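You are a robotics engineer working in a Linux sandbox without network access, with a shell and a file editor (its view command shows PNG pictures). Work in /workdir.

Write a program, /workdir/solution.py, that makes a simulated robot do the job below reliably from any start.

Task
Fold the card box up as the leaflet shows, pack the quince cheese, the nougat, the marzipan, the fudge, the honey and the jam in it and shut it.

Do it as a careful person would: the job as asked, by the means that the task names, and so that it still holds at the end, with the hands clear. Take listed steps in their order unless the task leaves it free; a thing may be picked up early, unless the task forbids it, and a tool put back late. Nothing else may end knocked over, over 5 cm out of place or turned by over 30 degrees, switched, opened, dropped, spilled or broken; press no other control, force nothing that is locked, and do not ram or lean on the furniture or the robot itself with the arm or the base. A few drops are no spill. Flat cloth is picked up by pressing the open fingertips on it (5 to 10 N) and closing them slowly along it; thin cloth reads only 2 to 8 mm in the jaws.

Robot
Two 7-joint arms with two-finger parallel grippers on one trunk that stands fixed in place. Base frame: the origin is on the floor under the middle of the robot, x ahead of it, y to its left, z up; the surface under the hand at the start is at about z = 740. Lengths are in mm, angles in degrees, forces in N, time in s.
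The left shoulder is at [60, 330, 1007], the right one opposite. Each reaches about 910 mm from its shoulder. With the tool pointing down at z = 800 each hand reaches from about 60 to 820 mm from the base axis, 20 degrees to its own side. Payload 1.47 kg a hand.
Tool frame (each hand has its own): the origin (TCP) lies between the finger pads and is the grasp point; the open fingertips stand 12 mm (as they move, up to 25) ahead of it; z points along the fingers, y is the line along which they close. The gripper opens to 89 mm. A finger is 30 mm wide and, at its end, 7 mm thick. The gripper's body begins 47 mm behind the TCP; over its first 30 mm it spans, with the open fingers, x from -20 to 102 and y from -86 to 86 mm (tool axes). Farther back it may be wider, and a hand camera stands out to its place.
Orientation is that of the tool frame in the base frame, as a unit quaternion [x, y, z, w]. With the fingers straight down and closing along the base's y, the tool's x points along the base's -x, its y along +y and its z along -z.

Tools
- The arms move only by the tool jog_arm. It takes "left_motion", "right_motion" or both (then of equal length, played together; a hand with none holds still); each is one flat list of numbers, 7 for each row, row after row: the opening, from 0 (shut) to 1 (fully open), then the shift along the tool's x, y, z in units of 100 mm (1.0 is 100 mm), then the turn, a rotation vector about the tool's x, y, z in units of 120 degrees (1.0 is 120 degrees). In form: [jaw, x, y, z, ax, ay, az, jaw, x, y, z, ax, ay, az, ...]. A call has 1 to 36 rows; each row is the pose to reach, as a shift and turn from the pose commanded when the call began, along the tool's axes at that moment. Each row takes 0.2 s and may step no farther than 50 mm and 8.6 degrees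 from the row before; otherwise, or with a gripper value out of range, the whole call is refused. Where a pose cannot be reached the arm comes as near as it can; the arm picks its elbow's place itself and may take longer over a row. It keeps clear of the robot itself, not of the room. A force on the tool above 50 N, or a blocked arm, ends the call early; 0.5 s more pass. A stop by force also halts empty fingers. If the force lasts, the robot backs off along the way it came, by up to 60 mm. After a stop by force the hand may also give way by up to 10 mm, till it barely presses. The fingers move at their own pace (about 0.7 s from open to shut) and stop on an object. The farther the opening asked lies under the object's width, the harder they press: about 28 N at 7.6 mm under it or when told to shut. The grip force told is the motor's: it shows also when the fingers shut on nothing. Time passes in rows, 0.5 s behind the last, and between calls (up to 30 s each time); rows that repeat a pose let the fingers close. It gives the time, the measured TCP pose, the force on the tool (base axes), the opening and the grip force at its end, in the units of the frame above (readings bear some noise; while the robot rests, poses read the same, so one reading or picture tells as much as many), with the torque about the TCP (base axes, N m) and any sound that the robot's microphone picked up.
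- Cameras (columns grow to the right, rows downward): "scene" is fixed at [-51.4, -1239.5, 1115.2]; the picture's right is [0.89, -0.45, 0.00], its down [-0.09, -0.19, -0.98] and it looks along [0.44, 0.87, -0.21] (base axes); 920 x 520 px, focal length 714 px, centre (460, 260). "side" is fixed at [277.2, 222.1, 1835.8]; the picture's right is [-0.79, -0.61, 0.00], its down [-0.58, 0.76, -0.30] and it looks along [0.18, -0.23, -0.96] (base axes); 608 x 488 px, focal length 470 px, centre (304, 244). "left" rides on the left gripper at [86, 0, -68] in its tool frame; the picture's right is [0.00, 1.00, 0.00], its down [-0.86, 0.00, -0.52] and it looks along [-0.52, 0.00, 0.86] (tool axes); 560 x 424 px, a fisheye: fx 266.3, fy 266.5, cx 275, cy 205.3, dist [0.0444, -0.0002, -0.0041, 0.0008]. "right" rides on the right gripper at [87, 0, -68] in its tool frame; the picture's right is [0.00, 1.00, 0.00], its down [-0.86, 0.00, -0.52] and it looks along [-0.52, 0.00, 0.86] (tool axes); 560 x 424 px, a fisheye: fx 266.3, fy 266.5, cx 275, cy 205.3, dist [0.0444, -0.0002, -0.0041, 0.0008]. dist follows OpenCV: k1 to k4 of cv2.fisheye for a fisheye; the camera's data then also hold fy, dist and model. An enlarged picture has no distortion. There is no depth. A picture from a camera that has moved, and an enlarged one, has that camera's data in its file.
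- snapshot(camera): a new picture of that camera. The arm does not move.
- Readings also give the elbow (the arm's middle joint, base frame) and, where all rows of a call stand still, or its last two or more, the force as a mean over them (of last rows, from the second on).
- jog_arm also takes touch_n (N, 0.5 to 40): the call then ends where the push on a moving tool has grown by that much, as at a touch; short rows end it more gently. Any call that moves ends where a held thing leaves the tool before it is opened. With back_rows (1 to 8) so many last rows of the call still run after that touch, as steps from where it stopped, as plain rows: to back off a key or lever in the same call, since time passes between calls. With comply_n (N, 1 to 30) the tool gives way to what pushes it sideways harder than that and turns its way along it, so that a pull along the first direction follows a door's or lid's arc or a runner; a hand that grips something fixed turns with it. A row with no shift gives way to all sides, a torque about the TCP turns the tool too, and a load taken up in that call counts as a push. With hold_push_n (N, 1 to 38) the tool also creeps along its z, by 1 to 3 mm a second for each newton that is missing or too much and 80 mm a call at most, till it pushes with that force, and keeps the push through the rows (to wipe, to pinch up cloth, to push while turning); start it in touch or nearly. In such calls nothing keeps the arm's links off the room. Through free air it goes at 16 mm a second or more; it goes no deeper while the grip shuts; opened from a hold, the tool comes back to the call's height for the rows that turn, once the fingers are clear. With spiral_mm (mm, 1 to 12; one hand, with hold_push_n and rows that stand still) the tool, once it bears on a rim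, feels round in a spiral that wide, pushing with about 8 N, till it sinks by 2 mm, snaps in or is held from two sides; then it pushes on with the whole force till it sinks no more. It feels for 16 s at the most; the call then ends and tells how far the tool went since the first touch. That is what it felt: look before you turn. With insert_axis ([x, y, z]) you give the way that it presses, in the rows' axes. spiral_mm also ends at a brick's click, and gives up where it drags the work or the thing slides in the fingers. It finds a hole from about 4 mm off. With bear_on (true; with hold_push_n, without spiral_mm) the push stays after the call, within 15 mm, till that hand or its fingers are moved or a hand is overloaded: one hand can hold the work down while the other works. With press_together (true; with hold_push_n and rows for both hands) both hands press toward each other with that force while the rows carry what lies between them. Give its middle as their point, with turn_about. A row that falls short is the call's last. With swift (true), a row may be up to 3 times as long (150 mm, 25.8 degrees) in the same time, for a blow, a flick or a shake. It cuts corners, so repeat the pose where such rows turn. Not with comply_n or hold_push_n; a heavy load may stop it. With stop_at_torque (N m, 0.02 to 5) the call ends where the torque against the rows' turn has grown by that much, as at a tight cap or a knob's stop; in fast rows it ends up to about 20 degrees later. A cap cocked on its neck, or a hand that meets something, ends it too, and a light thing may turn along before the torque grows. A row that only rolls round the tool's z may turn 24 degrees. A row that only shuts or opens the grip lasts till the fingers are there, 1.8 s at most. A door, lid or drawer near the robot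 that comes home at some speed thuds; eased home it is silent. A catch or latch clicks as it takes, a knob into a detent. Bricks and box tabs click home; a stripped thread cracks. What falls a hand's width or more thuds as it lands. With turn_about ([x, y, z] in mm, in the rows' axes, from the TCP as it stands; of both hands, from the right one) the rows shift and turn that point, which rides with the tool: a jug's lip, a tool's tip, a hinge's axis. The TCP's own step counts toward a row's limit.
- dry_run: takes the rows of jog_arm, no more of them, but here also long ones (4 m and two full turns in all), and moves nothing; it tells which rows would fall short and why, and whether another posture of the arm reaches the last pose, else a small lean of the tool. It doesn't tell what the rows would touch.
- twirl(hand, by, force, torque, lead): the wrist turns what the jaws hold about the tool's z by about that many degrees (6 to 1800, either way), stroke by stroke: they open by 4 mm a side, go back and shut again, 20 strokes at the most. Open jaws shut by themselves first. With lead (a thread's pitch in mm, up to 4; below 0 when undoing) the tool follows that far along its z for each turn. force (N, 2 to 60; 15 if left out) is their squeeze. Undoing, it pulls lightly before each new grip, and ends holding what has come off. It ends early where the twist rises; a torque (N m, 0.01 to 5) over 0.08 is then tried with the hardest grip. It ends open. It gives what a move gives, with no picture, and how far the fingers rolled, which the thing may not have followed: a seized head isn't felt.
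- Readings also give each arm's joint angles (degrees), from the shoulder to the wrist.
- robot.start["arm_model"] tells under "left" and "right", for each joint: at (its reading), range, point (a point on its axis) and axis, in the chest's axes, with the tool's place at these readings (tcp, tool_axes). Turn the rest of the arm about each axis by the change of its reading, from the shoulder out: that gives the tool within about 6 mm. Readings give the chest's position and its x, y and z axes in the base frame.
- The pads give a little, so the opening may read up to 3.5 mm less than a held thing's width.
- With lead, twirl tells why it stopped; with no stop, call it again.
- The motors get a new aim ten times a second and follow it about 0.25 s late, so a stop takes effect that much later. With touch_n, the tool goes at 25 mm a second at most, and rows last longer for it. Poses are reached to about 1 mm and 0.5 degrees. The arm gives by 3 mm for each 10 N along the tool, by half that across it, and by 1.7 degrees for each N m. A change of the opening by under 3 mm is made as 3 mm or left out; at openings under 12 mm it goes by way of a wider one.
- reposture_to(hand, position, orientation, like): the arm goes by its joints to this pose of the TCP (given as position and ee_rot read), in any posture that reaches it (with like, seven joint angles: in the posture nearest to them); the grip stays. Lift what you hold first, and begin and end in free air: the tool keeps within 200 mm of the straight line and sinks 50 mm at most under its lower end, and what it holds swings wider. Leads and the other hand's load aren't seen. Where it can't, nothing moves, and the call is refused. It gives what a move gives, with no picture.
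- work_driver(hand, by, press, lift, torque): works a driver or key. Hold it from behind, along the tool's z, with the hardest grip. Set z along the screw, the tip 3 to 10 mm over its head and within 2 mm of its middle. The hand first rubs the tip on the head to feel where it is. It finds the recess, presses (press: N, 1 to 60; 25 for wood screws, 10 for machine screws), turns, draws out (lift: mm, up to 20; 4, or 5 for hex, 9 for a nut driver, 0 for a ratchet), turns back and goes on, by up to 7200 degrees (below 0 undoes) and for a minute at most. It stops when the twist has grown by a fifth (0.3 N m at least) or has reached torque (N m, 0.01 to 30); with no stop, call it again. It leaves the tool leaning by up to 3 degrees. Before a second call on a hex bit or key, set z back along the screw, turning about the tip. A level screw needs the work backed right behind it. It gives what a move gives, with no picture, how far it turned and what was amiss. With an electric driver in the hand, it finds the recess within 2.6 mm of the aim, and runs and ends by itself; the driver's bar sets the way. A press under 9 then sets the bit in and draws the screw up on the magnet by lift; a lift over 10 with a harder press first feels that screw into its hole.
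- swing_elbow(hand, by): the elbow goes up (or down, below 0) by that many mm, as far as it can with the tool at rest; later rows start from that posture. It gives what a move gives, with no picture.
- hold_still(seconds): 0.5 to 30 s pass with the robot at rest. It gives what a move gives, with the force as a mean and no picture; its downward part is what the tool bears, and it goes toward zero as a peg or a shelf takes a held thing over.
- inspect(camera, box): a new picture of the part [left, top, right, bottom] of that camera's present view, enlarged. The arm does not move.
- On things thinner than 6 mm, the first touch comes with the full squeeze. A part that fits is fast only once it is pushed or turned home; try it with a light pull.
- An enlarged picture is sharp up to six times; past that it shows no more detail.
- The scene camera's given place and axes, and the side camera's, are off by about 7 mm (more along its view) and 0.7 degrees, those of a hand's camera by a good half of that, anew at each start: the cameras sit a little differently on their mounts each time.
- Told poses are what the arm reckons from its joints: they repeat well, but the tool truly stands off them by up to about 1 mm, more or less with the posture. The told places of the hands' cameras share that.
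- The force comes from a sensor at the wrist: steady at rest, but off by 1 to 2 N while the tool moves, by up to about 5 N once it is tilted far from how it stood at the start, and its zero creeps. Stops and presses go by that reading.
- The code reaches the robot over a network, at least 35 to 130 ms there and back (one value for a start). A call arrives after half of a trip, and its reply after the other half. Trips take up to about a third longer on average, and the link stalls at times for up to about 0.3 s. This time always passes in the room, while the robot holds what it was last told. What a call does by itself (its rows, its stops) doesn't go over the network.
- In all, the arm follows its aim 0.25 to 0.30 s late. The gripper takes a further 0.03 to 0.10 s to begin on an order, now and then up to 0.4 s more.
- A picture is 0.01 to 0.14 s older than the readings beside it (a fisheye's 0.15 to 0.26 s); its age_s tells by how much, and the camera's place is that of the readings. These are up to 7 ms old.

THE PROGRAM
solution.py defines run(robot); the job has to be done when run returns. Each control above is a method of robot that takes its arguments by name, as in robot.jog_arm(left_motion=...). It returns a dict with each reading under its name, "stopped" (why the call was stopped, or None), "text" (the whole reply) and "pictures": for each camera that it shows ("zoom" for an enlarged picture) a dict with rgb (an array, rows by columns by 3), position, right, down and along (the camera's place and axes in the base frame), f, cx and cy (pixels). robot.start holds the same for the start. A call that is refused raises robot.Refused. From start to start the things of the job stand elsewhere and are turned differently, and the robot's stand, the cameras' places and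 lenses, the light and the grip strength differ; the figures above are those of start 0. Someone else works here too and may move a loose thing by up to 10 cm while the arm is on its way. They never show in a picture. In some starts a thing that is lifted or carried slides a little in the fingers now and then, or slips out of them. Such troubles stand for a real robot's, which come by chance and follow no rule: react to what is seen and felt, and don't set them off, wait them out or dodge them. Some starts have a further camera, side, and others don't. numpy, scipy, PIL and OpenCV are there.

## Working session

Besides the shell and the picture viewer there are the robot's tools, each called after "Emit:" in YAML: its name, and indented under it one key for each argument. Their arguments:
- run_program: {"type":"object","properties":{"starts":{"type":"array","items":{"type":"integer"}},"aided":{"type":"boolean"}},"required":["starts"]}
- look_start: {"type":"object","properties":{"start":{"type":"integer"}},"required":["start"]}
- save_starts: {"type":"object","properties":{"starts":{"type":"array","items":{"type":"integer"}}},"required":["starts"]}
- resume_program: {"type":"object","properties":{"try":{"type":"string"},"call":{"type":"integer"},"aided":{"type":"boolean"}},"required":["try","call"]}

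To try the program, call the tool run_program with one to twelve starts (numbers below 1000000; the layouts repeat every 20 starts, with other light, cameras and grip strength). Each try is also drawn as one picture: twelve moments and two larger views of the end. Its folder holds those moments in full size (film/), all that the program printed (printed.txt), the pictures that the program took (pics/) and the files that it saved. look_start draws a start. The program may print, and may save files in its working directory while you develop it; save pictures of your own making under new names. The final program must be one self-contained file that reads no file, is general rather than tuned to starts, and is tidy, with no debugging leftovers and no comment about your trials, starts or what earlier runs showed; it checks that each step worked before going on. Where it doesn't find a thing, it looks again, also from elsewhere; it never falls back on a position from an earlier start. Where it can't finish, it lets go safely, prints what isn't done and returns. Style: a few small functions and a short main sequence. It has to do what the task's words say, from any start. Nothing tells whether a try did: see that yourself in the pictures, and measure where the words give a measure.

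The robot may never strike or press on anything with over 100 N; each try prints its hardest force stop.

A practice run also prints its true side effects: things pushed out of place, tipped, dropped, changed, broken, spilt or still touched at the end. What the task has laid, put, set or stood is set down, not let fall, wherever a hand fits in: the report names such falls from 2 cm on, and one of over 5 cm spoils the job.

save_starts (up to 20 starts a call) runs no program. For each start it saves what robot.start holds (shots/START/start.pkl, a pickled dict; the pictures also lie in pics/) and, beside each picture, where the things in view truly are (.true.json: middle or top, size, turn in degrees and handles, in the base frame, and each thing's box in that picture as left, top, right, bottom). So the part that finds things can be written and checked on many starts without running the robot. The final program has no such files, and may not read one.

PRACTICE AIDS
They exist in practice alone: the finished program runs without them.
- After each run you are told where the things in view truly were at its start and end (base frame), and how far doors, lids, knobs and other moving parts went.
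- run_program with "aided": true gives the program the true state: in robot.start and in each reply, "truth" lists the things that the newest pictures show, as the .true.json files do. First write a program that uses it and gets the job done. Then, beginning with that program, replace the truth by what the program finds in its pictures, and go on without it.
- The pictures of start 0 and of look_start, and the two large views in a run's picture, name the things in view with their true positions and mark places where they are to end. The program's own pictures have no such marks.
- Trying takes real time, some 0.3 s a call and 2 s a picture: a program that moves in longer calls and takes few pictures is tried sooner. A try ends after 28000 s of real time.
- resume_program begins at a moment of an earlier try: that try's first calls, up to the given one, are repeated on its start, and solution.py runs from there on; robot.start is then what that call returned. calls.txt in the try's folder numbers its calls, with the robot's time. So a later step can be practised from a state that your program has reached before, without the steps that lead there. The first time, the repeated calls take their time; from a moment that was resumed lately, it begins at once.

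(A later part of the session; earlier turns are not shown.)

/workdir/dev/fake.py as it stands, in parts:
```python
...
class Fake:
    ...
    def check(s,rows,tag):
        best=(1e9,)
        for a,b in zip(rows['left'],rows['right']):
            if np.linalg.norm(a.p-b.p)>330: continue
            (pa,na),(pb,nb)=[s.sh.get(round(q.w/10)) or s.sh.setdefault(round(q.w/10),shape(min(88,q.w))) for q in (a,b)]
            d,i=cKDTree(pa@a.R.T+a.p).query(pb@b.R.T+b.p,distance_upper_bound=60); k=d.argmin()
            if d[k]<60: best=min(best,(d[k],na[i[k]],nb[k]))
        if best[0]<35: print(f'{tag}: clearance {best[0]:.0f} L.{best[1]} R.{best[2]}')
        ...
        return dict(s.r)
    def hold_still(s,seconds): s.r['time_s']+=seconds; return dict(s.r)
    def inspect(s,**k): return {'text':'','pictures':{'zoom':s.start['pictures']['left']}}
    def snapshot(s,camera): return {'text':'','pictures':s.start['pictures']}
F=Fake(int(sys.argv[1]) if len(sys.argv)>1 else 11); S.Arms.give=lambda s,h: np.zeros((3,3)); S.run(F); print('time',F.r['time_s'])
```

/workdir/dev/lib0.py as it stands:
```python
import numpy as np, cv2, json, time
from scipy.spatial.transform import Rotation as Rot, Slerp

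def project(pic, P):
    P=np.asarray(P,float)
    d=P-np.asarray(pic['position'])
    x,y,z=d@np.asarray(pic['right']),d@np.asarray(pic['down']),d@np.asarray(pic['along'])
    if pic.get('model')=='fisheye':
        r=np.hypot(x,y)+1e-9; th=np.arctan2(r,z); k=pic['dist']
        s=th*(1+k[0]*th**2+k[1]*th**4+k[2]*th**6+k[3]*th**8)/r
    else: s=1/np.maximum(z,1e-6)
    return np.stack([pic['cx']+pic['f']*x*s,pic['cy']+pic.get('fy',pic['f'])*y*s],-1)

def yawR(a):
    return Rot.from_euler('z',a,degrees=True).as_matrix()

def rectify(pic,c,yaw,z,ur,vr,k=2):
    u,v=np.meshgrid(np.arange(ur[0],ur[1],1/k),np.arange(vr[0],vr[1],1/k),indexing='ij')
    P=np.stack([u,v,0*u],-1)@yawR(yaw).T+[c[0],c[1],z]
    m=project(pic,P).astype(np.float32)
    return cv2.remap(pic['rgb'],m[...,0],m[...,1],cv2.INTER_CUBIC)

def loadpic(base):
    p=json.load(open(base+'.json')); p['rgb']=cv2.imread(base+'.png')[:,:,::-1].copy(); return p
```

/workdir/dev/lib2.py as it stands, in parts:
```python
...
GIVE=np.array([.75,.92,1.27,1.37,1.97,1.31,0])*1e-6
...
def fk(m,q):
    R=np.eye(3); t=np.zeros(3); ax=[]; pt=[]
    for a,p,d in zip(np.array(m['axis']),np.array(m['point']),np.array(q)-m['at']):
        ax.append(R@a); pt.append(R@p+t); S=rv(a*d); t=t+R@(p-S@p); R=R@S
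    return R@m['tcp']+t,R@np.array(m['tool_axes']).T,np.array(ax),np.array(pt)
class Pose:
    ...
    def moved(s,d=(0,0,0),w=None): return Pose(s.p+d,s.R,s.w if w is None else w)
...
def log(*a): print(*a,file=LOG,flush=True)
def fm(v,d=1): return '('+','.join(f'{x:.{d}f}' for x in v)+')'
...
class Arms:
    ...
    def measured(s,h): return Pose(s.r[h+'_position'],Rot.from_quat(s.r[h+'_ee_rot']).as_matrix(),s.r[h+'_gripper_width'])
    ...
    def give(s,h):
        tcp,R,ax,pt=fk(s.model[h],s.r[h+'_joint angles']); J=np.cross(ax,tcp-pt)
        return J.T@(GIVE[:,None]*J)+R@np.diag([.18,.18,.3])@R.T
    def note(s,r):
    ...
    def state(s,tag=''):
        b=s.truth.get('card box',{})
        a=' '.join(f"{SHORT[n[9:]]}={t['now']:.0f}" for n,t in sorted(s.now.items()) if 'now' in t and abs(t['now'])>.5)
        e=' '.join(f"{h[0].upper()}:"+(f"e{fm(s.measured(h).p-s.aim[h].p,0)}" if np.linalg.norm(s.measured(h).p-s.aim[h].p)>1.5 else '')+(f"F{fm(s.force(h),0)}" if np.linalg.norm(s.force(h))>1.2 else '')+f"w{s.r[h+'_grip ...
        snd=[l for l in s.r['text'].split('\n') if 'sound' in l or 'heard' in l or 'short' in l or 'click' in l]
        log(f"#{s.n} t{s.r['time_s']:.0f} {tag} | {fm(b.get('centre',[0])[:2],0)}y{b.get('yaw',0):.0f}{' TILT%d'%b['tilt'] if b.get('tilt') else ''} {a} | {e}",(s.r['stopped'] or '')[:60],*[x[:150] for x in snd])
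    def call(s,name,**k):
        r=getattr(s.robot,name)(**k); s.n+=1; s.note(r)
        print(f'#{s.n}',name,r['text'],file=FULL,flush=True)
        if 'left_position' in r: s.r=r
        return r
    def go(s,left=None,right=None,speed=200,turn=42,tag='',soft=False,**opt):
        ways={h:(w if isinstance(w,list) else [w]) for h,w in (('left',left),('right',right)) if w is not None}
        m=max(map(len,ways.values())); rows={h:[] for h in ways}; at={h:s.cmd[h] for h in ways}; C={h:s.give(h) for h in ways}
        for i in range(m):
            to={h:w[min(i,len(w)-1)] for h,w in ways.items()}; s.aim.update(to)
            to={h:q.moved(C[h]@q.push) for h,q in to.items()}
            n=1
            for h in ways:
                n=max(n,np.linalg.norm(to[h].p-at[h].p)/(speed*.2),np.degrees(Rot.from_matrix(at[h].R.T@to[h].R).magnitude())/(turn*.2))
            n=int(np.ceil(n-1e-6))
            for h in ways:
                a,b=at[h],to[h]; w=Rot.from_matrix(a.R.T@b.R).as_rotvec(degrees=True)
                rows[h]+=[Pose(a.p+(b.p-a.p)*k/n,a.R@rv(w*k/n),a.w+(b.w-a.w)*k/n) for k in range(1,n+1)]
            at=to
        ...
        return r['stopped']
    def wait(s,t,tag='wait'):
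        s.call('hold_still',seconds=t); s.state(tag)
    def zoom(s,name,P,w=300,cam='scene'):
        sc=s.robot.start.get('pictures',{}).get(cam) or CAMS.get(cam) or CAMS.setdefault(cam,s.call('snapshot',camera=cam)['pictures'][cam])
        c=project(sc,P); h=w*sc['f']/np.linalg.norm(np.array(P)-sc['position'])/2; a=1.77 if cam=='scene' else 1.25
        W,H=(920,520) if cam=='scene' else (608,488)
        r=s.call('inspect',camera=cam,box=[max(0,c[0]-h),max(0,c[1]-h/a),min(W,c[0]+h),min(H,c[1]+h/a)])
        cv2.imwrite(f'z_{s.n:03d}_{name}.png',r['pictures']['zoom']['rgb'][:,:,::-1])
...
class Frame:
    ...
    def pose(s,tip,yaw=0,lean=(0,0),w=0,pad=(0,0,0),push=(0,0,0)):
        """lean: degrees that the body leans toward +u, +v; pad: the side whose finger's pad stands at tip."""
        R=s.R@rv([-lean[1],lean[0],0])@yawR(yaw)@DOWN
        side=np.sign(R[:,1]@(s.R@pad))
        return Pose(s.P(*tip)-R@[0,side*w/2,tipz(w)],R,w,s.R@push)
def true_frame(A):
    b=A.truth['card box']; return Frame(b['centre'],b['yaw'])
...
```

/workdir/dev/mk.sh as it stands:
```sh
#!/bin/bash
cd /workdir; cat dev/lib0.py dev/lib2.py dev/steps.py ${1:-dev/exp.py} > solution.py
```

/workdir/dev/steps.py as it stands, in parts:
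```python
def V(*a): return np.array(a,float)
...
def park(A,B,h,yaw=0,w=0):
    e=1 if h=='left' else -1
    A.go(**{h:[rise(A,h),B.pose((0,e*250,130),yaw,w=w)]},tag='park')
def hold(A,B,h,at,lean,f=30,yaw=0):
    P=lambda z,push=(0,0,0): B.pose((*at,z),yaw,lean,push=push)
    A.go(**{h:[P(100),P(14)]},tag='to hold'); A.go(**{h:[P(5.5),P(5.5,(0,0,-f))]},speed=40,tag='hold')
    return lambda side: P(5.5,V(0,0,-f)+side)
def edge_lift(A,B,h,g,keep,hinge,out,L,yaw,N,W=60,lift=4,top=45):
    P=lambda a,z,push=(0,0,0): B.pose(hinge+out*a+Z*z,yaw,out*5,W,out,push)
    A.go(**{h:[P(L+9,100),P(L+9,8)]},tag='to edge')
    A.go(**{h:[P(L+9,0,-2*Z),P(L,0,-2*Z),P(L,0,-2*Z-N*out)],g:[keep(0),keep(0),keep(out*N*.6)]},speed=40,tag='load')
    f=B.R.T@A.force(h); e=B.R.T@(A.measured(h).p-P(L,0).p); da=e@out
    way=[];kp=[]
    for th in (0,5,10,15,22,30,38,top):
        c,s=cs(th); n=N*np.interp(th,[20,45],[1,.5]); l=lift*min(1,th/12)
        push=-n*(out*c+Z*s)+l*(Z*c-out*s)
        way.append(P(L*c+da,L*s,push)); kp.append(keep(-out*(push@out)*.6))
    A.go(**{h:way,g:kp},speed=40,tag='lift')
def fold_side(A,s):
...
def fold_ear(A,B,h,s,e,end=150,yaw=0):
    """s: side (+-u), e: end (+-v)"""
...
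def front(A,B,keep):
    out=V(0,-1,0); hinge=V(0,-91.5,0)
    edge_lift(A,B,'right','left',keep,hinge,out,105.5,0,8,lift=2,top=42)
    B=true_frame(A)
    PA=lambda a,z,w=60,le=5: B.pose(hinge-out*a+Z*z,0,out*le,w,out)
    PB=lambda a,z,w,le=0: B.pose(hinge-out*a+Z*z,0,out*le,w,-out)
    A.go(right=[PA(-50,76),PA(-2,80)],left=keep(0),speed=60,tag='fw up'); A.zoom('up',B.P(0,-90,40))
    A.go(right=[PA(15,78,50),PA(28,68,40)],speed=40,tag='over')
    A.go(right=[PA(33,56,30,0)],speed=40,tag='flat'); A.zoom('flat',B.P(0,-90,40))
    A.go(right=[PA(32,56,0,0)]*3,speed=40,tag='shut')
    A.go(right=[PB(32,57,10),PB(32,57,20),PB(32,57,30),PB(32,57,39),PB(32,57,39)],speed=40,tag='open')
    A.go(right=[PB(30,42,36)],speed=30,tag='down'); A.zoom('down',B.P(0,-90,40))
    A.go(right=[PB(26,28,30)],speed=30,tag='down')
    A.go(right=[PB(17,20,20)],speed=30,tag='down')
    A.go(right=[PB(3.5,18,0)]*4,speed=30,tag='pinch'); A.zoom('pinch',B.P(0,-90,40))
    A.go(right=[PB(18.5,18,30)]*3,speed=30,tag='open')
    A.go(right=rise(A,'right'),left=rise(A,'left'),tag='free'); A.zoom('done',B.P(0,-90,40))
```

Emit:
run_program:
  starts: [11]
  aided: true

```text
start 11: the program ran to its end; ended at 13 s after 6 calls; force stops 1, the hardest at 50 N; side effects: sweets box is still touched; sweets box right side is still touched; picture: runs/018_start11/film.png
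truly, at the start (base frame, mm): card box middle [422.0, 18.0, 741.0], turned -1.0 degrees; quince cheese middle [314.0, 449.0, 750.0], turned 50.0 degrees; card box inside top [422.0, 19.0, 743.0], turned -1.0 degrees; nougat middle [455.0, 439.0, 749.0], turned 58.0 degrees; marzipan middle [617.0, 451.0, 749.0], turned -80.0 degrees; fudge middle [296.0, -303.0, 750.0], turned 82.0 degrees; honey middle [452.0, -295.0, 751.0], turned 9.0 degrees; jam middle [675.0, -236.0, 751.0], turned -145.0 degrees; card box inner wall middle [419.0, -157.0, 741.0], turned to -0.0 degrees (shut 90.0, open 0.0); card box wall top middle [420.0, -129.0, 741.0], turned to -0.0 degrees (shut 90.0, open 0.0); card box front wall middle [420.0, -100.0, 741.0], turned to -0.0 degrees (shut 90.0, open 0.0); card box lid middle [426.0, 247.0, 741.0], turned to 0.0 degrees (shut 90.0, open 0.0); card box back wall middle [424.0, 135.0, 741.0], turned to -0.0 degrees (shut 90.0, open 0.0); card box right front ear middle [552.0, -102.0, 741.0], turned to -0.0 degrees (shut 90.0, open 0.0); card box left lid wing middle [304.0, 252.0, 741.0], turned to 0.0 degrees (shut 90.0, open 0.0); card box right lid wing middle [548.0, 248.0, 741.0], turned to 0.0 degrees (shut 90.0, open 0.0)
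truly, at the end (base frame, mm): card box middle [422.0, 17.0, 741.0], turned -1.0 degrees; quince cheese middle [314.0, 449.0, 750.0], turned 50.0 degrees; card box inside top [422.0, 19.0, 743.0], turned -1.0 degrees; nougat middle [455.0, 439.0, 749.0], turned 58.0 degrees; marzipan middle [617.0, 451.0, 749.0], turned -80.0 degrees; fudge middle [296.0, -303.0, 750.0], turned 82.0 degrees; honey middle [452.0, -295.0, 751.0], turned 9.0 degrees; jam middle [675.0, -236.0, 751.0], turned -145.0 degrees; card box right side middle [554.0, 15.0, 742.0], turned to 0.0 degrees (shut 90.0, open 0.0); card box left side middle [290.0, 19.0, 742.0], turned to 0.0 degrees (shut 90.0, open 0.0); card box left back ear middle [292.0, 136.0, 742.0], turned to 0.0 degrees (shut 90.0, open 0.0); card box back wall middle [424.0, 134.0, 741.0], turned to 0.0 degrees (shut 90.0, open 0.0); card box right front ear middle [552.0, -102.0, 742.0], turned to 0.0 degrees (shut 90.0, open 0.0); card box right back ear middle [556.0, 132.0, 742.0], turned to 0.0 degrees (shut 90.0, open 0.0); card box front wall middle [420.0, -100.0, 742.0], turned to 0.0 degrees (shut 90.0, open 0.0); card box left front ear middle [288.0, -98.0, 742.0], turned to 0.0 degrees (shut 90.0, open 0.0)
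truly, parts that move: card box inner wall turns from 90 (shut) to 0 (open) degrees: -0 at the start, -0 to -0 on the way, -0 at the end; card box wall top turns from 90 (shut) to 0 (open) degrees: -0 at the start, -0 to -0 on the way, -0 at the end; card box front wall turns from 90 (shut) to 0 (open) degrees: -0 at the start, -0 to -0 on the way, 0 at the end; card box lid turns from 90 (shut) to 0 (open) degrees: 0 at the start, 0 to 0 on the way, 0 at the end; card box back wall turns from 90 (shut) to 0 (open) degrees: -0 at the start, -0 to -0 on the way, 0 at the end; card box right front ear turns from 90 (shut) to 0 (open) degrees: -0 at the start, -0 to -0 on the way, 0 at the end; card box left lid wing turns from 90 (shut) to 0 (open) degrees: 0 at the start, 0 to 0 on the way, 0 at the end; card box right lid wing turns from 90 (shut) to 0 (open) degrees: 0 at the start, 0 to 0 on the way, 0 at the end
```

```bash
cd /workdir && dev/rep
```

```text
#3 t8 hold | (422,17)y-1  | L:F(-5,7,44)w0 R:w60 
#4 t11 to edge | (422,17)y-1  | L:F(-4,5,44)w0 R:w60 
#5 t13 load | (422,17)y-1  | L:F(-2,3,5)w0 R:F(1,-0,1)w60 stopped in row 6 (left hand): the force on the tool passed i
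ABORT load
/workdir/runs/018_start11 1
```

```bash
cd /workdir && cat runs/018*/data.txt | cut -c1-330; python3 - <<'EOF'
import sys,json,pickle
sys.path.insert(0,'dev'); from kin import *
M=pickle.load(open('shots/11/start.pkl','rb'))['arm_model']
np.set_printoptions(precision=2,suppress=True)
for l in open('runs/018_start11/data.txt'):
    h,e,F,T,q,F2=json.loads(l); tcp,R,ax,pt=fk(M[h],q); J=np.cross(ax,tcp-pt)
    C=J.T@(np.array([.75,.92,1.27,1.37,1.97,1.31,0])[:,None]*1e-6*J); print(tcp,C,R@np.diag([.18,.18,.3])@R.T@F,C@F,e)
EOF
```

```text
["left", [4.905618541875299, -3.7191610397917216, 14.44916479823928], [-4.8, 6.6, 44.2], [-0.16, 0.56, -0.09], [163.9, -14.6, -121.8, 161.0, 19.7, -12.3, -162.6], [-0.1, 0.3, -0.2]]
["left", [4.905618541875299, -3.7191610397917216, 14.44916479823928], [-4.2, 4.9, 43.6], [-0.19, 0.49, -0.05], [163.4, -14.9, -121.4, 161.0, 19.4, -12.5, -162.5], [0.0, 0.4, 0.2]]
[ 351.18   63.06 -239.03] [[ 0.49  0.    0.23]
 [ 0.    0.36 -0.16]
 [ 0.23 -0.16  0.2 ]] [-1.95  3.02 12.75] [ 7.81 -4.62  6.61] [4.905618541875299, -3.7191610397917216, 14.44916479823928]
[ 351.13   62.15 -238.82] [[ 0.5   0.    0.23]
 [ 0.    0.36 -0.16]
 [ 0.23 -0.16  0.2 ]] [-1.8   2.68 12.49] [ 7.92 -5.15  6.88] [4.905618541875299, -3.7191610397917216, 14.44916479823928]
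```

```bash
cd /workdir && cat > dev/exp.py <<'EOF'
def main(A):
    W=Frame((0,0),0)
    for h,e in (('left',1),('right',-1)):
        g='right' if h=='left' else 'left'
        A.go(**{g:W.pose((450,-e*330,200))})
        for x,y in ((600,e*130),(620,-e*60),(480,-e*120),(340,-e*20),(330,e*150),(480,e*150)):
            P=lambda d,z: W.pose((x+d[0],y+d[1],z))
            z0=3 if abs(x-422)<150 else 0
            A.go(**{h:[P((0,0),60),P((0,0),10)]})
            for d,z in (((0,0),-4),((0,0),-8),((0,0),-11),((4,0),-9),((-4,0),-9),((0,4),-9),((0,-4),-9)):
                A.go(**{h:P(d,z+z0)},speed=40)
            A.go(**{h:P((0,0),60)})
EOF
dev/mk.sh
```

```text
(no output)
```

Emit:
run_program:
  starts: [11]
  aided: true

```text
start 11: the program ran to its end; ended at 69 s after 67 calls; force stops 0; side effects: none; picture: runs/019_start11/film.png
truly, at the start (base frame, mm): card box middle [422.0, 18.0, 741.0], turned -1.0 degrees; quince cheese middle [314.0, 449.0, 750.0], turned 50.0 degrees; card box inside top [422.0, 19.0, 743.0], turned -1.0 degrees; nougat middle [455.0, 439.0, 749.0], turned 58.0 degrees; marzipan middle [617.0, 451.0, 749.0], turned -80.0 degrees; fudge middle [296.0, -303.0, 750.0], turned 82.0 degrees; honey middle [452.0, -295.0, 751.0], turned 9.0 degrees; jam middle [675.0, -236.0, 751.0], turned -145.0 degrees; card box inner wall middle [419.0, -157.0, 741.0], turned to -0.0 degrees (shut 90.0, open 0.0); card box wall top middle [420.0, -129.0, 741.0], turned to -0.0 degrees (shut 90.0, open 0.0); card box front wall middle [420.0, -100.0, 741.0], turned to -0.0 degrees (shut 90.0, open 0.0); card box lid middle [426.0, 247.0, 741.0], turned to 0.0 degrees (shut 90.0, open 0.0); card box back wall middle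 [424.0, 135.0, 741.0], turned to -0.0 degrees (shut 90.0, open 0.0); card box right front ear middle [552.0, -102.0, 741.0], turned to -0.0 degrees (shut 90.0, open 0.0); card box left lid wing middle [304.0, 252.0, 741.0], turned to 0.0 degrees (shut 90.0, open 0.0); card box right lid wing middle [548.0, 248.0, 741.0], turned to 0.0 degrees (shut 90.0, open 0.0)
truly, at the end (base frame, mm): card box middle [432.0, 6.0, 742.0], turned -1.0 degrees; quince cheese middle [314.0, 449.0, 750.0], turned 50.0 degrees; card box inside top [432.0, 8.0, 743.0], turned -1.0 degrees; nougat middle [455.0, 439.0, 749.0], turned 58.0 degrees; marzipan middle [617.0, 451.0, 749.0], turned -80.0 degrees; fudge middle [296.0, -303.0, 750.0], turned 82.0 degrees; honey middle [452.0, -295.0, 751.0], turned 9.0 degrees; jam middle [675.0, -236.0, 751.0], turned -145.0 degrees; card box right side middle [564.0, 4.0, 742.0], turned to -0.1 degrees (shut 90.0, open 0.0); card box right back ear middle [565.0, 121.0, 742.0], turned to 0.0 degrees (shut 90.0, open 0.0); leaflet middle [762.0, 115.0, 873.0], turned -91.0 degrees; card box right front ear middle [562.0, -113.0, 742.0], turned to -0.0 degrees (shut 90.0, open 0.0); card box back wall middle [433.0, 124.0, 742.0], turned to -0.0 degrees (shut 90.0, open 0.0); card box lid flap middle [437.0, 343.0, 742.0], turned to -0.0 degrees (shut 90.0, open 0.0); card box right lid wing middle [557.0, 237.0, 742.0], turned to 0.1 degrees (shut 90.0, open 0.0); card box lid middle [435.0, 236.0, 742.0], turned to 0.0 degrees (shut 90.0, open 0.0)
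truly, parts that move: card box inner wall turns from 90 (shut) to 0 (open) degrees: -0 at the start, -0 to -0 on the way, -0 at the end; card box wall top turns from 90 (shut) to 0 (open) degrees: -0 at the start, -0 to 0.2 on the way, 0.2 at the end; card box front wall turns from 90 (shut) to 0 (open) degrees: -0 at the start, -0 to -0 on the way, -0 at the end; card box lid turns from 90 (shut) to 0 (open) degrees: 0 at the start, 0 to 0.1 on the way, 0 at the end; card box back wall turns from 90 (shut) to 0 (open) degrees: -0 at the start, -0 to -0 on the way, -0 at the end; card box right front ear turns from 90 (shut) to 0 (open) degrees: -0 at the start, -0 to -0 on the way, -0 at the end; card box left lid wing turns from 90 (shut) to 0 (open) degrees: 0 at the start, 0 to 0.1 on the way, 0.1 at the end; card box right lid wing turns from 90 (shut) to 0 (open) degrees: 0 at the start, 0 to 0.1 on the way, 0.1 at the end
```

```bash
cd /workdir && cat > dev/fitc2.py <<'EOF'
import sys,json,pickle,glob
sys.path.insert(0,'dev'); from kin import *
from scipy.optimize import least_squares
M=pickle.load(open('shots/11/start.pkl','rb'))['arm_model']
np.set_printoptions(precision=2,suppress=True,linewidth=200)
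D=[]
for f in sys.argv[1:]:
  for l in open(glob.glob('runs/'+f+'*')[0]+'/data.txt'):
    h,e,F,T,q,F2=json.loads(l); tcp,R,ax,pt=fk(M[h],q); J=np.cross(ax,tcp-pt)
    D.append((np.array(e),np.array(F),np.array(T),J,ax,R,tcp))
def pred(p,d):
    e,F,T,J,ax,R,tcp=d; f=R.T@F; a=f*[p[6],p[6],p[7]]; n=np.linalg.norm(a); a=a*min(1,p[8]/n)
    return J.T@(np.append(p[:6],0)*1e-6*(J@F))+R@a
r=least_squares(lambda p:np.hstack([pred(p,d)-d[0] for d in D]),[1,1,1,1,1,1,.15,.3,8],loss='soft_l1')
print(len(D),r.x,np.std(r.fun))
for d in D[::5]: print(d[6].round(),d[1],d[0],pred(r.x,d))
EOF
python3 dev/fitc2.py 019 018
```

```text
51 [0.66 0.95 1.15 1.13 5.63 0.78 0.25 0.27 8.72] 0.4822526526179109
[ 601.  130. -243.] [-3.5  1.6  7.9] [0.4  0.   4.28] [0.45 0.23 4.46]
[ 604.  130. -243.] [ 2.2 -4.3 10.2] [ 3.   -4.6   9.18] [ 4.02 -4.93  8.59]
[ 624.  -61. -242.] [-7.5  3.1 13. ] [-0.9  -2.1   9.08] [-0.63 -1.72  9.11]
[ 479. -122. -240.] [-3.6  3.9 12.6] [-0.3  -0.8   8.08] [ 0.97 -0.83  8.17]
[ 481. -124. -241.] [-3.2  6.2 15.2] [1.5  0.1  9.08] [2.46 0.48 9.8 ]
[ 342.  -22. -240.] [ 5.1  2.7 14.8] [ 5.8  -2.    8.98] [ 5.99 -1.55  8.64]
[ 331.  150. -240.] [-9.3  9.2 33.8] [ 0.    0.3  10.88] [ 0.17  0.38 10.93]
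[ 480.  150. -240.] [-3.2  1.5  8.8] [ 0.2  -0.2   4.08] [ 0.22 -0.08  3.83]
[ 483.  149. -240.] [-0.2 -3.7 14.9] [ 3.7  -5.2   8.88] [ 3.57 -4.64  8.68]
[ 603. -128. -243.] [-9.5 -3.4 18. ] [-1.4   1.6   9.38] [-1.43  1.35  8.94]
[ 351.   62. -239.] [-4.2  4.9 43.6] [ 4.91 -3.72 14.45] [ 5.41 -3.63 14.56]
```

```bash
cd /workdir && tail -3 runs/019*/log.txt | cut -c1-300; python3 - <<'EOF'
import sys,json,pickle,glob
sys.argv=['x','019','018']
src=open('dev/fitc2.py').read().split('r=least_squares')[0]; exec(src)
for name,f,x0 in (('uniform',lambda p:[p[0]]*6+[p[1],p[2],p[3]],[1,.15,.3,8]),('told',lambda p:[*p[:6],.15,.3,p[6]],[1]*6+[8]),('told uni',lambda p:[p[0]]*6+[.15,.3,p[1]],[1,8]),('two',lambda p:[p[0]]*2+[p[1]]*4+[p[2],p[3],p[4]],[1,1,.15,.3,8])):
    r=least_squares(lambda p:np.hstack([pred(np.array(f(p)),d)-d[0] for d in D]),x0,loss='soft_l1'); print(name,r.x,np.std(r.fun))
EOF
```

```text
#65 t67  | (432,6)y-1  | L:w0 R:w0 
#66 t69  | (432,6)y-1  | L:w0 R:e(-3,-28,51)w0  right hand out of reach, approached as far as the arm can: row 5 (row 5: joint 1 at its end (1 is at the shoulder); short by 28.0 mm and 0.0 degrees)
ABORT 
uniform [1.02 0.25 0.26 8.79] 0.523511464075612
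told [ 0.98  0.89  0.96  0.86 11.79  2.95  8.07] 0.5291546163414669
told uni [0.93 9.12] 0.7270749431795759
two [0.91 1.13 0.24 0.27 8.72] 0.49618613895303043
```

```bash
cd /workdir && cat > dev/joints.py <<'EOF'
import sys,re,glob,json
d=glob.glob('/workdir/runs/'+sys.argv[1]+'*')[0]; h=sys.argv[2]; last=None
import numpy as np
for b in ('\n'+open(d+'/full.txt').read()).split('\n#')[1:]:
    try: g=lambda n: np.array(json.loads(re.search(h+'_'+n+r': (\[.*?\])',b)[1])); p=g('position')
    except: continue
    if last is None or np.linalg.norm(p-last)>float(sys.argv[3]): print(b.split()[0],p.round().astype(int),g('joint angles').round().astype(int),g('elbow').round().astype(int)); last=p
EOF
python3 dev/joints.py 019 left 40; python3 dev/joints.py 019 right 30; python3 dev/joints.py 016 right 60;  python3 dev/joints.py 012 right 60
```

```text
1 [ 412  212 1061] [  38  -22  -16  122   -6   79 -156] [  18  380 1298]
2 [600 129 774] [  33   36  -14  102   12   44 -168] [ 245  225 1215]
10 [600 130 824] [  34   30  -16  101   11   50 -167] [ 227  234 1234]
11 [620 -60 775] [  41   56  -10   64   10   60 -150] [ 272  158 1127]
19 [619 -60 824] [  42   53  -12   63   11   66 -150] [ 264  162 1144]
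20 [ 480 -120  775] [  55   42  -10   90    9   48 -139] [ 201  144 1191]
28 [ 479 -119  824] [  56   37  -11   90    8   54 -138] [ 191  156 1210]
29 [339 -20 774] [  64   16  -12  133    7   31 -134] [ 127  218 1275]
37 [339 -19 824] [  63    9  -12  132    3   39 -131] [ 113  250 1289]
38 [330 150 775] [  57   -3  -24  159   -3   24 -144] [  95  315 1302]
46 [330 150 824] [  54  -14  -22  157   -9   36 -140] [  63  360 1303]
47 [480 150 774] [  49   19  -26  131   15   33 -168] [ 168  239 1269]
55 [479 150 824] [  50   11  -27  130    8   40 -163] [ 145  266 1285]
56 [450 329 965] [  41  -19  -38  132  -13   64 -169] [  39  392 1297]
1 [ 450 -331  964] [  72  -36  -62  131  -33   71 -152] [  57 -490 1258]
57 [ 600 -128  775] [ 159  -49 -130  100  -45   54 -132] [ 300 -379 1176]
65 [ 600 -130  825] [ 156  -44 -125   99  -41   59 -134] [ 284 -382 1196]
66 [617  32 825] [ 176  -83  -90   66  -83   93 -118] [ 354 -301 1045]
1 [ 434 -163 1053] [  85  -24  -51  116  -19   80 -139] [  93 -422 1288]
3 [560  16 772] [ 66  54 -45  85  43  64 -79] [ 199 -108 1149]
6 [480  16 801] [ 67  47 -44  89  41  78 -77] [ 186 -123 1179]
9 [522  15 870] [ 72  42 -50  88  36  74 -75] [ 166 -134 1204]
13 [478 -11 836] [ 80  39 -54 102  37  69 -65] [ 139 -134 1216]
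19 [ 396 -124  894] [ 101  -24  -67  139  -28   54 -126] [ 126 -419 1283]
22 [539 -90 780] [ 161  -41 -130  111  -43   48 -124] [ 278 -362 1208]
23 [478 -79 778] [ 158  -34 -126  123  -43   44 -118] [ 253 -361 1231]
26 [476 -87 864] [ 144  -27 -108  122  -33   53 -125] [ 209 -378 1260]
27 [258 -85 776] [ 116  -12  -71  160  -27   27 -108] [ 123 -346 1297]
28 [320 -77 776] [ 149  -11 -108  151  -24   28 -117] [ 147 -325 1292]
31 [319 -85 862] [ 104  -25  -61  148  -30   48 -112] [ 129 -415 1284]
33 [ 398 -153  770] [ 130  -23 -109  148  -39   28 -126] [ 180 -398 1271]
35 [ 397 -113  832] [ 117  -22  -87  143  -30   39 -126] [ 156 -402 1280]
36 [399 -40 842] [ 142  -22 -102  134  -28   41 -119] [ 186 -363 1275]
46 [399 -59 784] [ 156  -26 -119  134  -39   39 -112] [ 217 -349 1259]
50 [398 -63 869] [ 131  -15  -91  134  -21   48 -125] [ 149 -353 1290]
1 [ 449 -112  998] [  29   -6    0  118    0   68 -151] [  81 -318 1304]
5 [469  41 782] [ 44  28  -1 113  -5  36 -41] [ 193 -202 1240]
30 [529  15 794] [ 44  28  -6 113 -14  27 -40] [ 198 -206 1240]
```

```bash
cd /workdir
python3 - <<'EOF'
s=open('/workdir/dev/lib2.py').read()
s=s.replace("return J.T@(GIVE[:,None]*J)+R@np.diag([.18,.18,.3])@R.T","return lambda F: 1e-6*J.T@J@F+F*min(.26,8.8/(np.linalg.norm(F)+1e-9))")
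s=s.replace("q.moved(C[h]@q.push)","q.moved(C[h](q.push))")
s=s.replace("    def wait(s,t","""    def posture(s,h,q,yaw):
        e=1 if h=='left' else -1; j1=np.degrees(np.arctan2(330-e*q.p[1],q.p[0]-60))
        s.call('reposture_to',hand=h,position=list(q.p),orientation=list(Rot.from_matrix(q.R).as_quat()),like=[j1,0,0,120,0,60,float(np.clip(-180+j1+e*yaw,-170,170))])
        s.cmd[h]=s.aim[h]=Pose(q.p,q.R,s.cmd[h].w); s.state('posture '+fm(s.r[h+'_joint angles'],0))
    def wait(s,t""")
open('/workdir/dev/lib2.py','w').write(s)
s=open('/workdir/dev/fake.py').read()
s=s.replace("np.zeros((3,3))","(lambda F:0*F)").replace("    def hold_still(","    def reposture_to(s,hand,position,orientation,like): s.r[hand+'_position']=position; s.r[hand+'_ee_rot']=orientation; return dict(s.r)\n    def hold_still(")
open('/workdir/dev/fake.py','w').write(s)
EOF
cat > dev/exp.py <<'EOF'
def main(A):
    B=true_frame(A)
    A.posture('right',B.pose((0,-250,200),-90),-90); A.posture('left',B.pose((0,150,200),0),0)
    for s in (1,-1): fold_side(A,s)
    B=true_frame(A)
    park(A,B,'right',-20)
    keep=hold(A,B,'left',(0,55),(0,25),22)
    for s in (1,-1): fold_ear(A,B,'right',s,-1)
    A.zoom('ears',B.P(0,-90,40))
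    front(A,true_frame(A),keep)
EOF
dev/mk.sh; python3 dev/fake.py
```

```text
over: clearance 31 L.cam R.body
back: clearance 33 L.cam R.body
flat: clearance 28 L.link R.link
time 98.60000000000004
```

Emit:
run_program:
  starts: [11]
  aided: true

```text
start 11: the program ran to its end; ended at 114 s after 55 calls; force stops 0; side effects: none; picture: runs/020_start11/film.png
truly, at the start (base frame, mm): card box middle [422.0, 18.0, 741.0], turned -1.0 degrees; quince cheese middle [314.0, 449.0, 750.0], turned 50.0 degrees; card box inside top [422.0, 19.0, 743.0], turned -1.0 degrees; nougat middle [455.0, 439.0, 749.0], turned 58.0 degrees; marzipan middle [617.0, 451.0, 749.0], turned -80.0 degrees; fudge middle [296.0, -303.0, 750.0], turned 82.0 degrees; honey middle [452.0, -295.0, 751.0], turned 9.0 degrees; jam middle [675.0, -236.0, 751.0], turned -145.0 degrees; card box inner wall middle [419.0, -157.0, 741.0], turned to -0.0 degrees (shut 90.0, open 0.0); card box wall top middle [420.0, -129.0, 741.0], turned to -0.0 degrees (shut 90.0, open 0.0); card box front wall middle [420.0, -100.0, 741.0], turned to -0.0 degrees (shut 90.0, open 0.0); card box lid middle [426.0, 247.0, 741.0], turned to 0.0 degrees (shut 90.0, open 0.0); card box back wall middle [424.0, 135.0, 741.0], turned to -0.0 degrees (shut 90.0, open 0.0); card box right front ear middle [552.0, -102.0, 741.0], turned to -0.0 degrees (shut 90.0, open 0.0); card box left lid wing middle [304.0, 252.0, 741.0], turned to 0.0 degrees (shut 90.0, open 0.0); card box right lid wing middle [548.0, 248.0, 741.0], turned to 0.0 degrees (shut 90.0, open 0.0)
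truly, at the end (base frame, mm): card box middle [419.0, 19.0, 742.0], turned 0.0 degrees; quince cheese middle [314.0, 449.0, 750.0], turned 50.0 degrees; card box inside top [419.0, 20.0, 743.0], turned 0.0 degrees; nougat middle [455.0, 439.0, 749.0], turned 58.0 degrees; marzipan middle [617.0, 451.0, 749.0], turned -80.0 degrees; fudge middle [296.0, -303.0, 750.0], turned 82.0 degrees; honey middle [452.0, -295.0, 751.0], turned 9.0 degrees; jam middle [675.0, -236.0, 751.0], turned -145.0 degrees; card box right front ear middle [504.0, -73.0, 774.0], turned to 84.9 degrees (shut 90.0, open 0.0); card box left front ear middle [332.0, -72.0, 774.0], turned to 84.5 degrees (shut 90.0, open 0.0); card box front wall middle [418.0, -99.0, 743.0], turned to 3.8 degrees (shut 90.0, open 0.0); card box wall top middle [418.0, -127.0, 745.0], turned to -1.2 degrees (shut 90.0, open 0.0); card box back wall middle [419.0, 136.0, 741.0], turned to -0.0 degrees (shut 90.0, open 0.0); card box inner wall middle [418.0, -156.0, 746.0], turned to -0.8 degrees (shut 90.0, open 0.0); card box right back ear middle [534.0, 135.0, 766.0], turned to -1.4 degrees (shut 90.0, open 0.0); card box left back ear middle [305.0, 136.0, 766.0], turned to 0.0 degrees (shut 90.0, open 0.0)
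truly, parts that move: card box inner wall turns from 90 (shut) to 0 (open) degrees: -0 at the start, -0.8 to -0 on the way, -0.8 at the end; card box wall top turns from 90 (shut) to 0 (open) degrees: -0 at the start, -1.2 to -0 on the way, -1.2 at the end; card box front wall turns from 90 (shut) to 0 (open) degrees: -0 at the start, -0 to 3.8 on the way, 3.8 at the end; card box lid turns from 90 (shut) to 0 (open) degrees: 0 at the start, 0 to 0 on the way, -0 at the end; card box back wall turns from 90 (shut) to 0 (open) degrees: -0 at the start, -0 to -0 on the way, -0 at the end; card box right front ear turns from 90 (shut) to 0 (open) degrees: -0 at the start, -1.4 to 145.8 on the way, 84.9 at the end; card box left lid wing turns from 90 (shut) to 0 (open) degrees: 0 at the start, 0 to 0 on the way, 0 at the end; card box right lid wing turns from 90 (shut) to 0 (open) degrees: 0 at the start, 0 to 0 on the way, 0 at the end
```

```bash
cd /workdir && dev/rep
```

```text
#1 t2 posture (16,-19,-1,136,-0,62,-74) | (422,18)y-1  | L:w89 R:w89 
#2 t3 posture (39,-13,-14,131,-4,62,-154) | (422,18)y-1  | L:w89 R:w89 
#4 t8 hold | (422,17)y-1  | L:F(-6,5,42)w0 R:w89 
#5 t10 to edge | (422,17)y-1  | L:F(-6,6,42)w0 R:w60 
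#6 t12 load | (422,17)y-1  | L:F(-14,5,43)w0 R:e(-3,0,-0)F(14,-1,2)w63 
#7 t14 lift | (422,17)y-1 Rs=47 | L:F(-10,6,43)w0 R:F(10,-1,4)w62 
#8 t16 over | (422,17)y-1 Rs=134 | L:F(-8,6,44)w0 R:e(-3,1,-1)F(2,-0,4)w60 
#9 t24 wait | (423,17)y-1 Rbe=-1 Rfe=-1 Rs=135 | L:F(-7,5,43)w0 R:e(-3,0,-1)F(2,-0,4)w60 
#10 t25 back | (423,17)y-1 Rbe=-1 Rfe=-1 Rs=79 | L:F(-4,5,41)w0 R:w60 
#11 t28 park | (423,17)y-1 Rs=79 | L:F(-4,4,40)w0 R:w60 
#12 t30 free | (420,17)y-1 Rfe=-1 Rs=79 | L:w0 R:w60 
#14 t33 hold | (420,17)y-1 Rbe=-1 Rfe=-1 Rs=79 | L:F(-4,2,29)w0 R:w60 
#15 t36 to edge | (420,17)y-1 Rbe=-1 Rfe=-1 Rs=79 | L:F(-4,2,29)w0 R:w60 
#16 t38 load | (420,17)y-1 Rbe=-1 Rfe=-1 Rs=79 | L:F(6,2,28)w0 R:e(3,0,0)F(-14,0,2)w63 
#17 t40 lift | (423,16)y0 Ls=43 Rbe=-1 Rfe=-1 Rs=79 | L:F(4,0,27)w0 R:e(0,-2,-2)F(-9,-3,2)w62 
#18 t42 over | (423,16)y0 Ls=133 Rbe=-1 Rs=79 | L:F(1,1,27)w0 R:e(2,1,1)F(-1,0,3)w61 
#19 t49 wait | (423,16)y0 Ls=133 Rbe=-1 Rs=79 | L:F(1,1,27)w0 R:e(2,0,0)F(-2,0,3)w61 
#20 t51 back | (423,16)y0 Ls=78 Rbe=-1 Rfe=-1 Rs=79 | L:F(-1,0,27)w0 R:w60 
#21 t53 park | (423,16)y0 Ls=78 Rbe=-1 Rfe=-1 Rs=79 | L:F(-2,1,29)w0 R:w60 
#22 t54 free | (420,18)y0 Ls=78 Rbe=-1 Rfe=-1 Rs=79 | L:w0 R:w60 
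#25 t60 hold | (420,18)y0 Ls=78 Rbe=-1 Rs=79 | L:e(0,1,-2)F(-0,0,17)w0 R:w0 
#26 t63  | (420,18)y0 Ls=78 Rbe=-1 Rfe=-1 Rs=79 | L:e(0,1,-2)F(0,-0,17)w0 R:w0 
#27 t65 ear90 | (420,18)y0 Rbe=-1 Rfe=89 Rs=90 | L:e(0,1,-2)F(-0,-0,17)w0 R:w0 
#28 t67 earend | (420,18)y0 Ls=78 Rbe=-1 Rfe=146 Rs=75 | L:e(0,1,-2)F(0,-0,17)w0 R:w0 
#29 t73 wait | (420,18)y0 Ls=78 Rbe=-1 Rfe=145 Rs=75 | L:e(0,1,-2)F(0,0,16)w0 R:w0 
#30 t75 earfree | (420,18)y0 Ls=78 Rbe=-1 Rfe=85 Rs=74 | L:e(0,1,-2)F(0,0,17)w0 R:w0 
#31 t78  | (420,18)y0 Ls=78 Rbe=-1 Rs=74 | L:e(0,1,-2)F(-0,0,17)w0 R:w0 
#32 t80 ear90 | (420,18)y0 Lfe=89 Ls=88 Rbe=-1 | L:e(0,1,-2)F(-0,-0,16)w0 R:w0 
#33 t82 earend | (420,18)y0 Lfe=145 Ls=75 Rbe=-1 Rs=74 | L:e(0,1,-2)F(0,0,17)w0 R:w0 
#34 t88 wait | (420,18)y0 Lfe=144 Ls=75 Rbe=-1 Rs=74 | L:e(0,1,-2)F(0,-0,17)w0 R:w0 
#35 t91 earfree | (420,18)y0 Lfe=84 Ls=73 Rbe=-1 Rs=74 | L:e(0,1,-2)F(0,-0,17)w0 R:w0 
#37 t92 to edge | (420,18)y0 Lfe=84 Rbe=-1 Rfe=85 | L:e(0,1,-2)F(-0,-0,17)w0 R:w60 
#38 t94 load | (420,18)y0 Lfe=84 Rbe=-1 Rfe=85 | L:e(0,1,-2)F(-0,7,19)w0 R:F(-1,-8,5)w62 
#39 t98 lift | (420,18)y0 fw=4 iw=-1 Lfe=84 Rbe=-1 Rfe=85 wt=-1 | L:e(0,1,-2)F(-1,4,19)w0 R:e(-0,3,0)w60 
#40 t100 fw up | (420,18)y0 fw=4 Lfe=84 Ls=73 Rbe=-1 Rfe=85 wt=-1 | L:e(0,1,-2)F(-0,-0,17)w0 R:w60 
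#42 t101 over | (420,18)y0 fw=4 Lfe=84 Ls=73 Rbe=-1 Rfe=85 Rs=74 | L:e(0,1,-2)F(0,-0,17)w0 R:w40 
#43 t102 flat | (420,18)y0 fw=4 Lfe=84 Ls=73 Rbe=-1 Rfe=85 wt=-1 | L:e(0,1,-2)F(-0,-0,17)w0 R:w30 
#45 t104 shut | (420,18)y0 fw=4 Lfe=84 Ls=73 Rbe=-1 Rfe=85 wt=-1 | L:e(0,1,-2)F(-0,-0,17)w0 R:w0 
#46 t106 open | (420,18)y0 fw=4 iw=-1 Lfe=84 Rbe=-1 Rfe=85 wt=-1 | L:e(0,1,-2)F(0,-0,17)w0 R:w39 
#47 t107 down | (420,18)y0 fw=4 iw=-1 Lfe=84 Rbe=-1 Rfe=85 wt=-1 | L:e(0,1,-2)F(-0,-0,17)w0 R:w36 
#49 t109 down | (420,18)y0 fw=4 iw=-1 Lfe=84 Rbe=-1 Rfe=85 wt=-1 | L:e(0,1,-2)F(0,-0,17)w0 R:w29 
#50 t110 down | (420,18)y0 fw=4 iw=-1 Lfe=84 Rbe=-1 Rfe=85 wt=-1 | L:e(0,1,-2)F(0,-0,17)w0 R:w20 
#51 t111 pinch | (420,18)y0 fw=4 iw=-1 Lfe=84 Rbe=-1 Rfe=85 wt=-1 | L:e(0,1,-2)F(0,-0,17)w0 R:w0 
#53 t113 open | (420,18)y0 fw=4 iw=-1 Lfe=84 Rbe=-1 Rfe=85 wt=-1 | L:e(0,1,-2)F(0,-0,17)w0 R:w30 
#54 t114 free | (419,19)y0 fw=4 iw=-1 Lfe=84 Rbe=-1 Rfe=85 wt=-1 | L:w0 R:w30 
/workdir/runs/020_start11 6
```

```bash
cd /workdir && python3 dev/fitc2.py 020 | head -3; python3 - <<'EOF'
import sys,json,pickle,glob
sys.argv=['x','020']
src=open('dev/fitc2.py').read().split('r=least_squares')[0]; exec(src)
for d in D[:22:2]: print(d[6].round(),d[1],d[0],pred(np.array([1]*6+[.26,.26,8.8]),d))
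s=open('/workdir/dev/steps.py').read()
s=s.replace("edge_lift(A,B,'right','left',keep,hinge,out,105.5,0,8,lift=2,top=42)","edge_lift(A,B,'right','left',keep,hinge,out,105.5,0,16,lift=1,top=42,fade=.3)")
s=s.replace("lift=4,top=45):","lift=4,top=45,fade=.5):").replace("np.interp(th,[20,45],[1,.5])","np.interp(th,[15,45],[1,fade])")
s=s.replace("""    A.go(**{h:[P(100),P(14)]},tag='to hold'); A.go(**{h:[P(5.5),P(5.5,(0,0,-f))]},speed=40,tag='hold')
    return lambda side: P(5.5,V(0,0,-f)+side)""","""    A.go(**{h:[P(100),P(14)]},tag='to hold'); A.go(**{h:[P(5.5),P(5.5,(0,0,-18))]},speed=40,tag='touch')
    m=A.measured(h); keep=lambda side: Pose(m.p,A.cmd[h].R,0,B.R@(V(0,0,-f)+side))
    A.go(**{h:keep(0)},tag='hold')
    return keep""")
open('/workdir/dev/steps.py','w').write(s)
EOF
cat > dev/exp.py <<'EOF'
def main(A):
    B=true_frame(A)
    keep=hold(A,B,'left',(0,55),(0,25),28)
    front(A,true_frame(A),keep)
EOF
dev/mk.sh; grep -n "" runs/020*/calls.txt | tail -4 | cut -c1-100
```

```text
41 [ 0.62  0.77  1.58  1.89 -0.32 -1.03  0.11  0.26  7.43] 0.3105380266951886
[ 352.   63. -239.] [-5.8  4.9 41.5] [ 5.05 -3.21 12.76] [ 4.71 -3.69 12.63]
[ 533.    5. -207.] [10.3 -1.4  4.1] [ 6.75 -1.76  5.48] [ 7.59 -2.4   6.06]
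[ 352.   63. -239.] [-5.8  4.9 41.5] [ 5.05 -3.21 12.76] [ 4.29 -2.35 13.69]
[ 352.   62. -239.] [-14.5   4.6  43.1] [-1.21 -3.86 10.73] [-0.78 -3.11 11.85]
[ 352.   63. -239.] [-10.5   5.9  43.2] [ 2.03 -3.62 11.61] [ 1.77 -2.29 12.7 ]
[ 352.   62. -239.] [-7.8  6.4 44. ] [ 3.58 -3.55 12.23] [ 3.65 -2.05 13.45]
[ 352.   62. -239.] [-3.7  4.4 40.5] [ 5.96 -3.68 12.89] [ 5.4 -2.4 14.1]
[ 492.   58. -239.] [-3.9  2.1 29.4] [ 4.29 -3.76 15.22] [ 2.43 -2.81 13.55]
[ 293.    9. -244.] [-13.9   0.3   2.1] [-8.02  0.93 -1.77] [-8.89  0.68 -1.23]
[ 309.    7. -209.] [-9.  -3.2  2. ] [-5.2  -0.91 -1.81] [-5.33 -1.35 -1.1 ]
[ 493.   59. -239.] [-0.8  0.  27.1] [ 5.9 -3.5 15.1] [ 3.91 -3.41 13.2 ]
[ 421.   84. -241.] [-0.2  0.  16.7] [ 3.57 -1.14  7.26] [ 2.6  -1.46  6.68]
[ 421.   84. -241.] [-0.1 -0.1 16.6] [ 3.57 -1.14  7.16] [ 2.64 -1.5   6.66]
52:52 111.3 s inspect
53:53 112.9 s jog_arm
54:54 114.2 s jog_arm
55:55 114.3 s inspect
```

Emit:
resume_program:
  try: "020_start11"
  call: 54
  aided: true

```text
start 11: the program ran to its end; ended at 123 s after 8 calls; force stops 0; side effects: sweets box is still touched; sweets box inner is still touched; picture: runs/021_start11/film.png
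truly, at the start (base frame, mm): card box middle [422.0, 18.0, 741.0], turned -1.0 degrees; quince cheese middle [314.0, 449.0, 750.0], turned 50.0 degrees; card box inside top [422.0, 19.0, 743.0], turned -1.0 degrees; nougat middle [455.0, 439.0, 749.0], turned 58.0 degrees; marzipan middle [617.0, 451.0, 749.0], turned -80.0 degrees; fudge middle [296.0, -303.0, 750.0], turned 82.0 degrees; honey middle [452.0, -295.0, 751.0], turned 9.0 degrees; jam middle [675.0, -236.0, 751.0], turned -145.0 degrees; card box inner wall middle [419.0, -157.0, 741.0], turned to -0.0 degrees (shut 90.0, open 0.0); card box wall top middle [420.0, -129.0, 741.0], turned to -0.0 degrees (shut 90.0, open 0.0); card box front wall middle [420.0, -100.0, 741.0], turned to -0.0 degrees (shut 90.0, open 0.0); card box lid middle [426.0, 247.0, 741.0], turned to 0.0 degrees (shut 90.0, open 0.0); card box back wall middle [424.0, 135.0, 741.0], turned to -0.0 degrees (shut 90.0, open 0.0); card box right front ear middle [552.0, -102.0, 741.0], turned to -0.0 degrees (shut 90.0, open 0.0); card box left lid wing middle [304.0, 252.0, 741.0], turned to 0.0 degrees (shut 90.0, open 0.0); card box right lid wing middle [548.0, 248.0, 741.0], turned to 0.0 degrees (shut 90.0, open 0.0)
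truly, at the end (base frame, mm): card box middle [419.0, 20.0, 741.0], turned 0.0 degrees; quince cheese middle [314.0, 449.0, 750.0], turned 50.0 degrees; card box inside top [419.0, 22.0, 743.0], turned 0.0 degrees; nougat middle [455.0, 439.0, 749.0], turned 58.0 degrees; marzipan middle [617.0, 451.0, 749.0], turned -80.0 degrees; fudge middle [296.0, -303.0, 750.0], turned 82.0 degrees; honey middle [452.0, -295.0, 751.0], turned 9.0 degrees; jam middle [675.0, -236.0, 751.0], turned -145.0 degrees; card box inner wall middle [418.0, -153.0, 753.0], turned to -0.7 degrees (shut 90.0, open 0.0); card box wall top middle [418.0, -125.0, 749.0], turned to -0.6 degrees (shut 90.0, open 0.0); card box front wall middle [418.0, -97.0, 745.0], turned to 8.1 degrees (shut 90.0, open 0.0); card box back wall middle [419.0, 138.0, 741.0], turned to 0.0 degrees (shut 90.0, open 0.0); card box right front ear middle [504.0, -71.0, 774.0], turned to 84.9 degrees (shut 90.0, open 0.0); card box left front ear middle [332.0, -70.0, 774.0], turned to 84.5 degrees (shut 90.0, open 0.0); card box left back ear middle [305.0, 138.0, 766.0], turned to 0.0 degrees (shut 90.0, open 0.0); card box right back ear middle [534.0, 137.0, 766.0], turned to -1.4 degrees (shut 90.0, open 0.0)
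truly, parts that move: card box inner wall turns from 90 (shut) to 0 (open) degrees: -0 at the start, -0.8 to -0 on the way, -0.7 at the end; card box wall top turns from 90 (shut) to 0 (open) degrees: -0 at the start, -1.2 to -0 on the way, -0.6 at the end; card box front wall turns from 90 (shut) to 0 (open) degrees: -0 at the start, -0 to 8.2 on the way, 8.1 at the end; card box lid turns from 90 (shut) to 0 (open) degrees: 0 at the start, 0 to 0 on the way, -0 at the end; card box back wall turns from 90 (shut) to 0 (open) degrees: -0 at the start, -0 to -0 on the way, 0 at the end; card box right front ear turns from 90 (shut) to 0 (open) degrees: -0 at the start, -1.4 to 145.8 on the way, 84.9 at the end; card box left lid wing turns from 90 (shut) to 0 (open) degrees: 0 at the start, 0 to 0 on the way, 0 at the end; card box right lid wing turns from 90 (shut) to 0 (open) degrees: 0 at the start, 0 to 0 on the way, 0 at the end
```

```bash
cd /workdir && dev/rep
```

```text
#2 t117 touch | (419,18)y0 fw=4 Lfe=84 Ls=73 Rbe=-1 Rfe=85 Rs=74 | L:e(-1,-1,-2)F(0,-1,12)w0 R:w30 
#3 t118 hold | (419,18)y0 fw=4 Lfe=84 Ls=73 Rbe=-1 Rfe=85 Rs=74 | L:F(-2,4,28)w0 R:w30 
#4 t120 to edge | (419,18)y0 fw=4 iw=-1 Lfe=84 Rbe=-1 Rfe=85 wt=-1 | L:F(-1,2,28)w0 R:w60 
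#5 t121 load | (419,18)y0 fw=3 iw=-1 Lfe=84 Rbe=-1 Rfe=85 wt=-1 | L:F(-2,12,28)w0 R:e(0,2,-0)F(2,-13,2)w62 
#6 t123 lift | (419,20)y0 fw=8 iw=-1 Lfe=84 Rbe=-1 Rfe=85 wt=-1 | L:F(-1,2,4)w0 R:e(0,-26,-61)w60 stopped in row 4 (right hand): the held thing left the tool;
ABORT lift
/workdir/runs/021_start11 1
```

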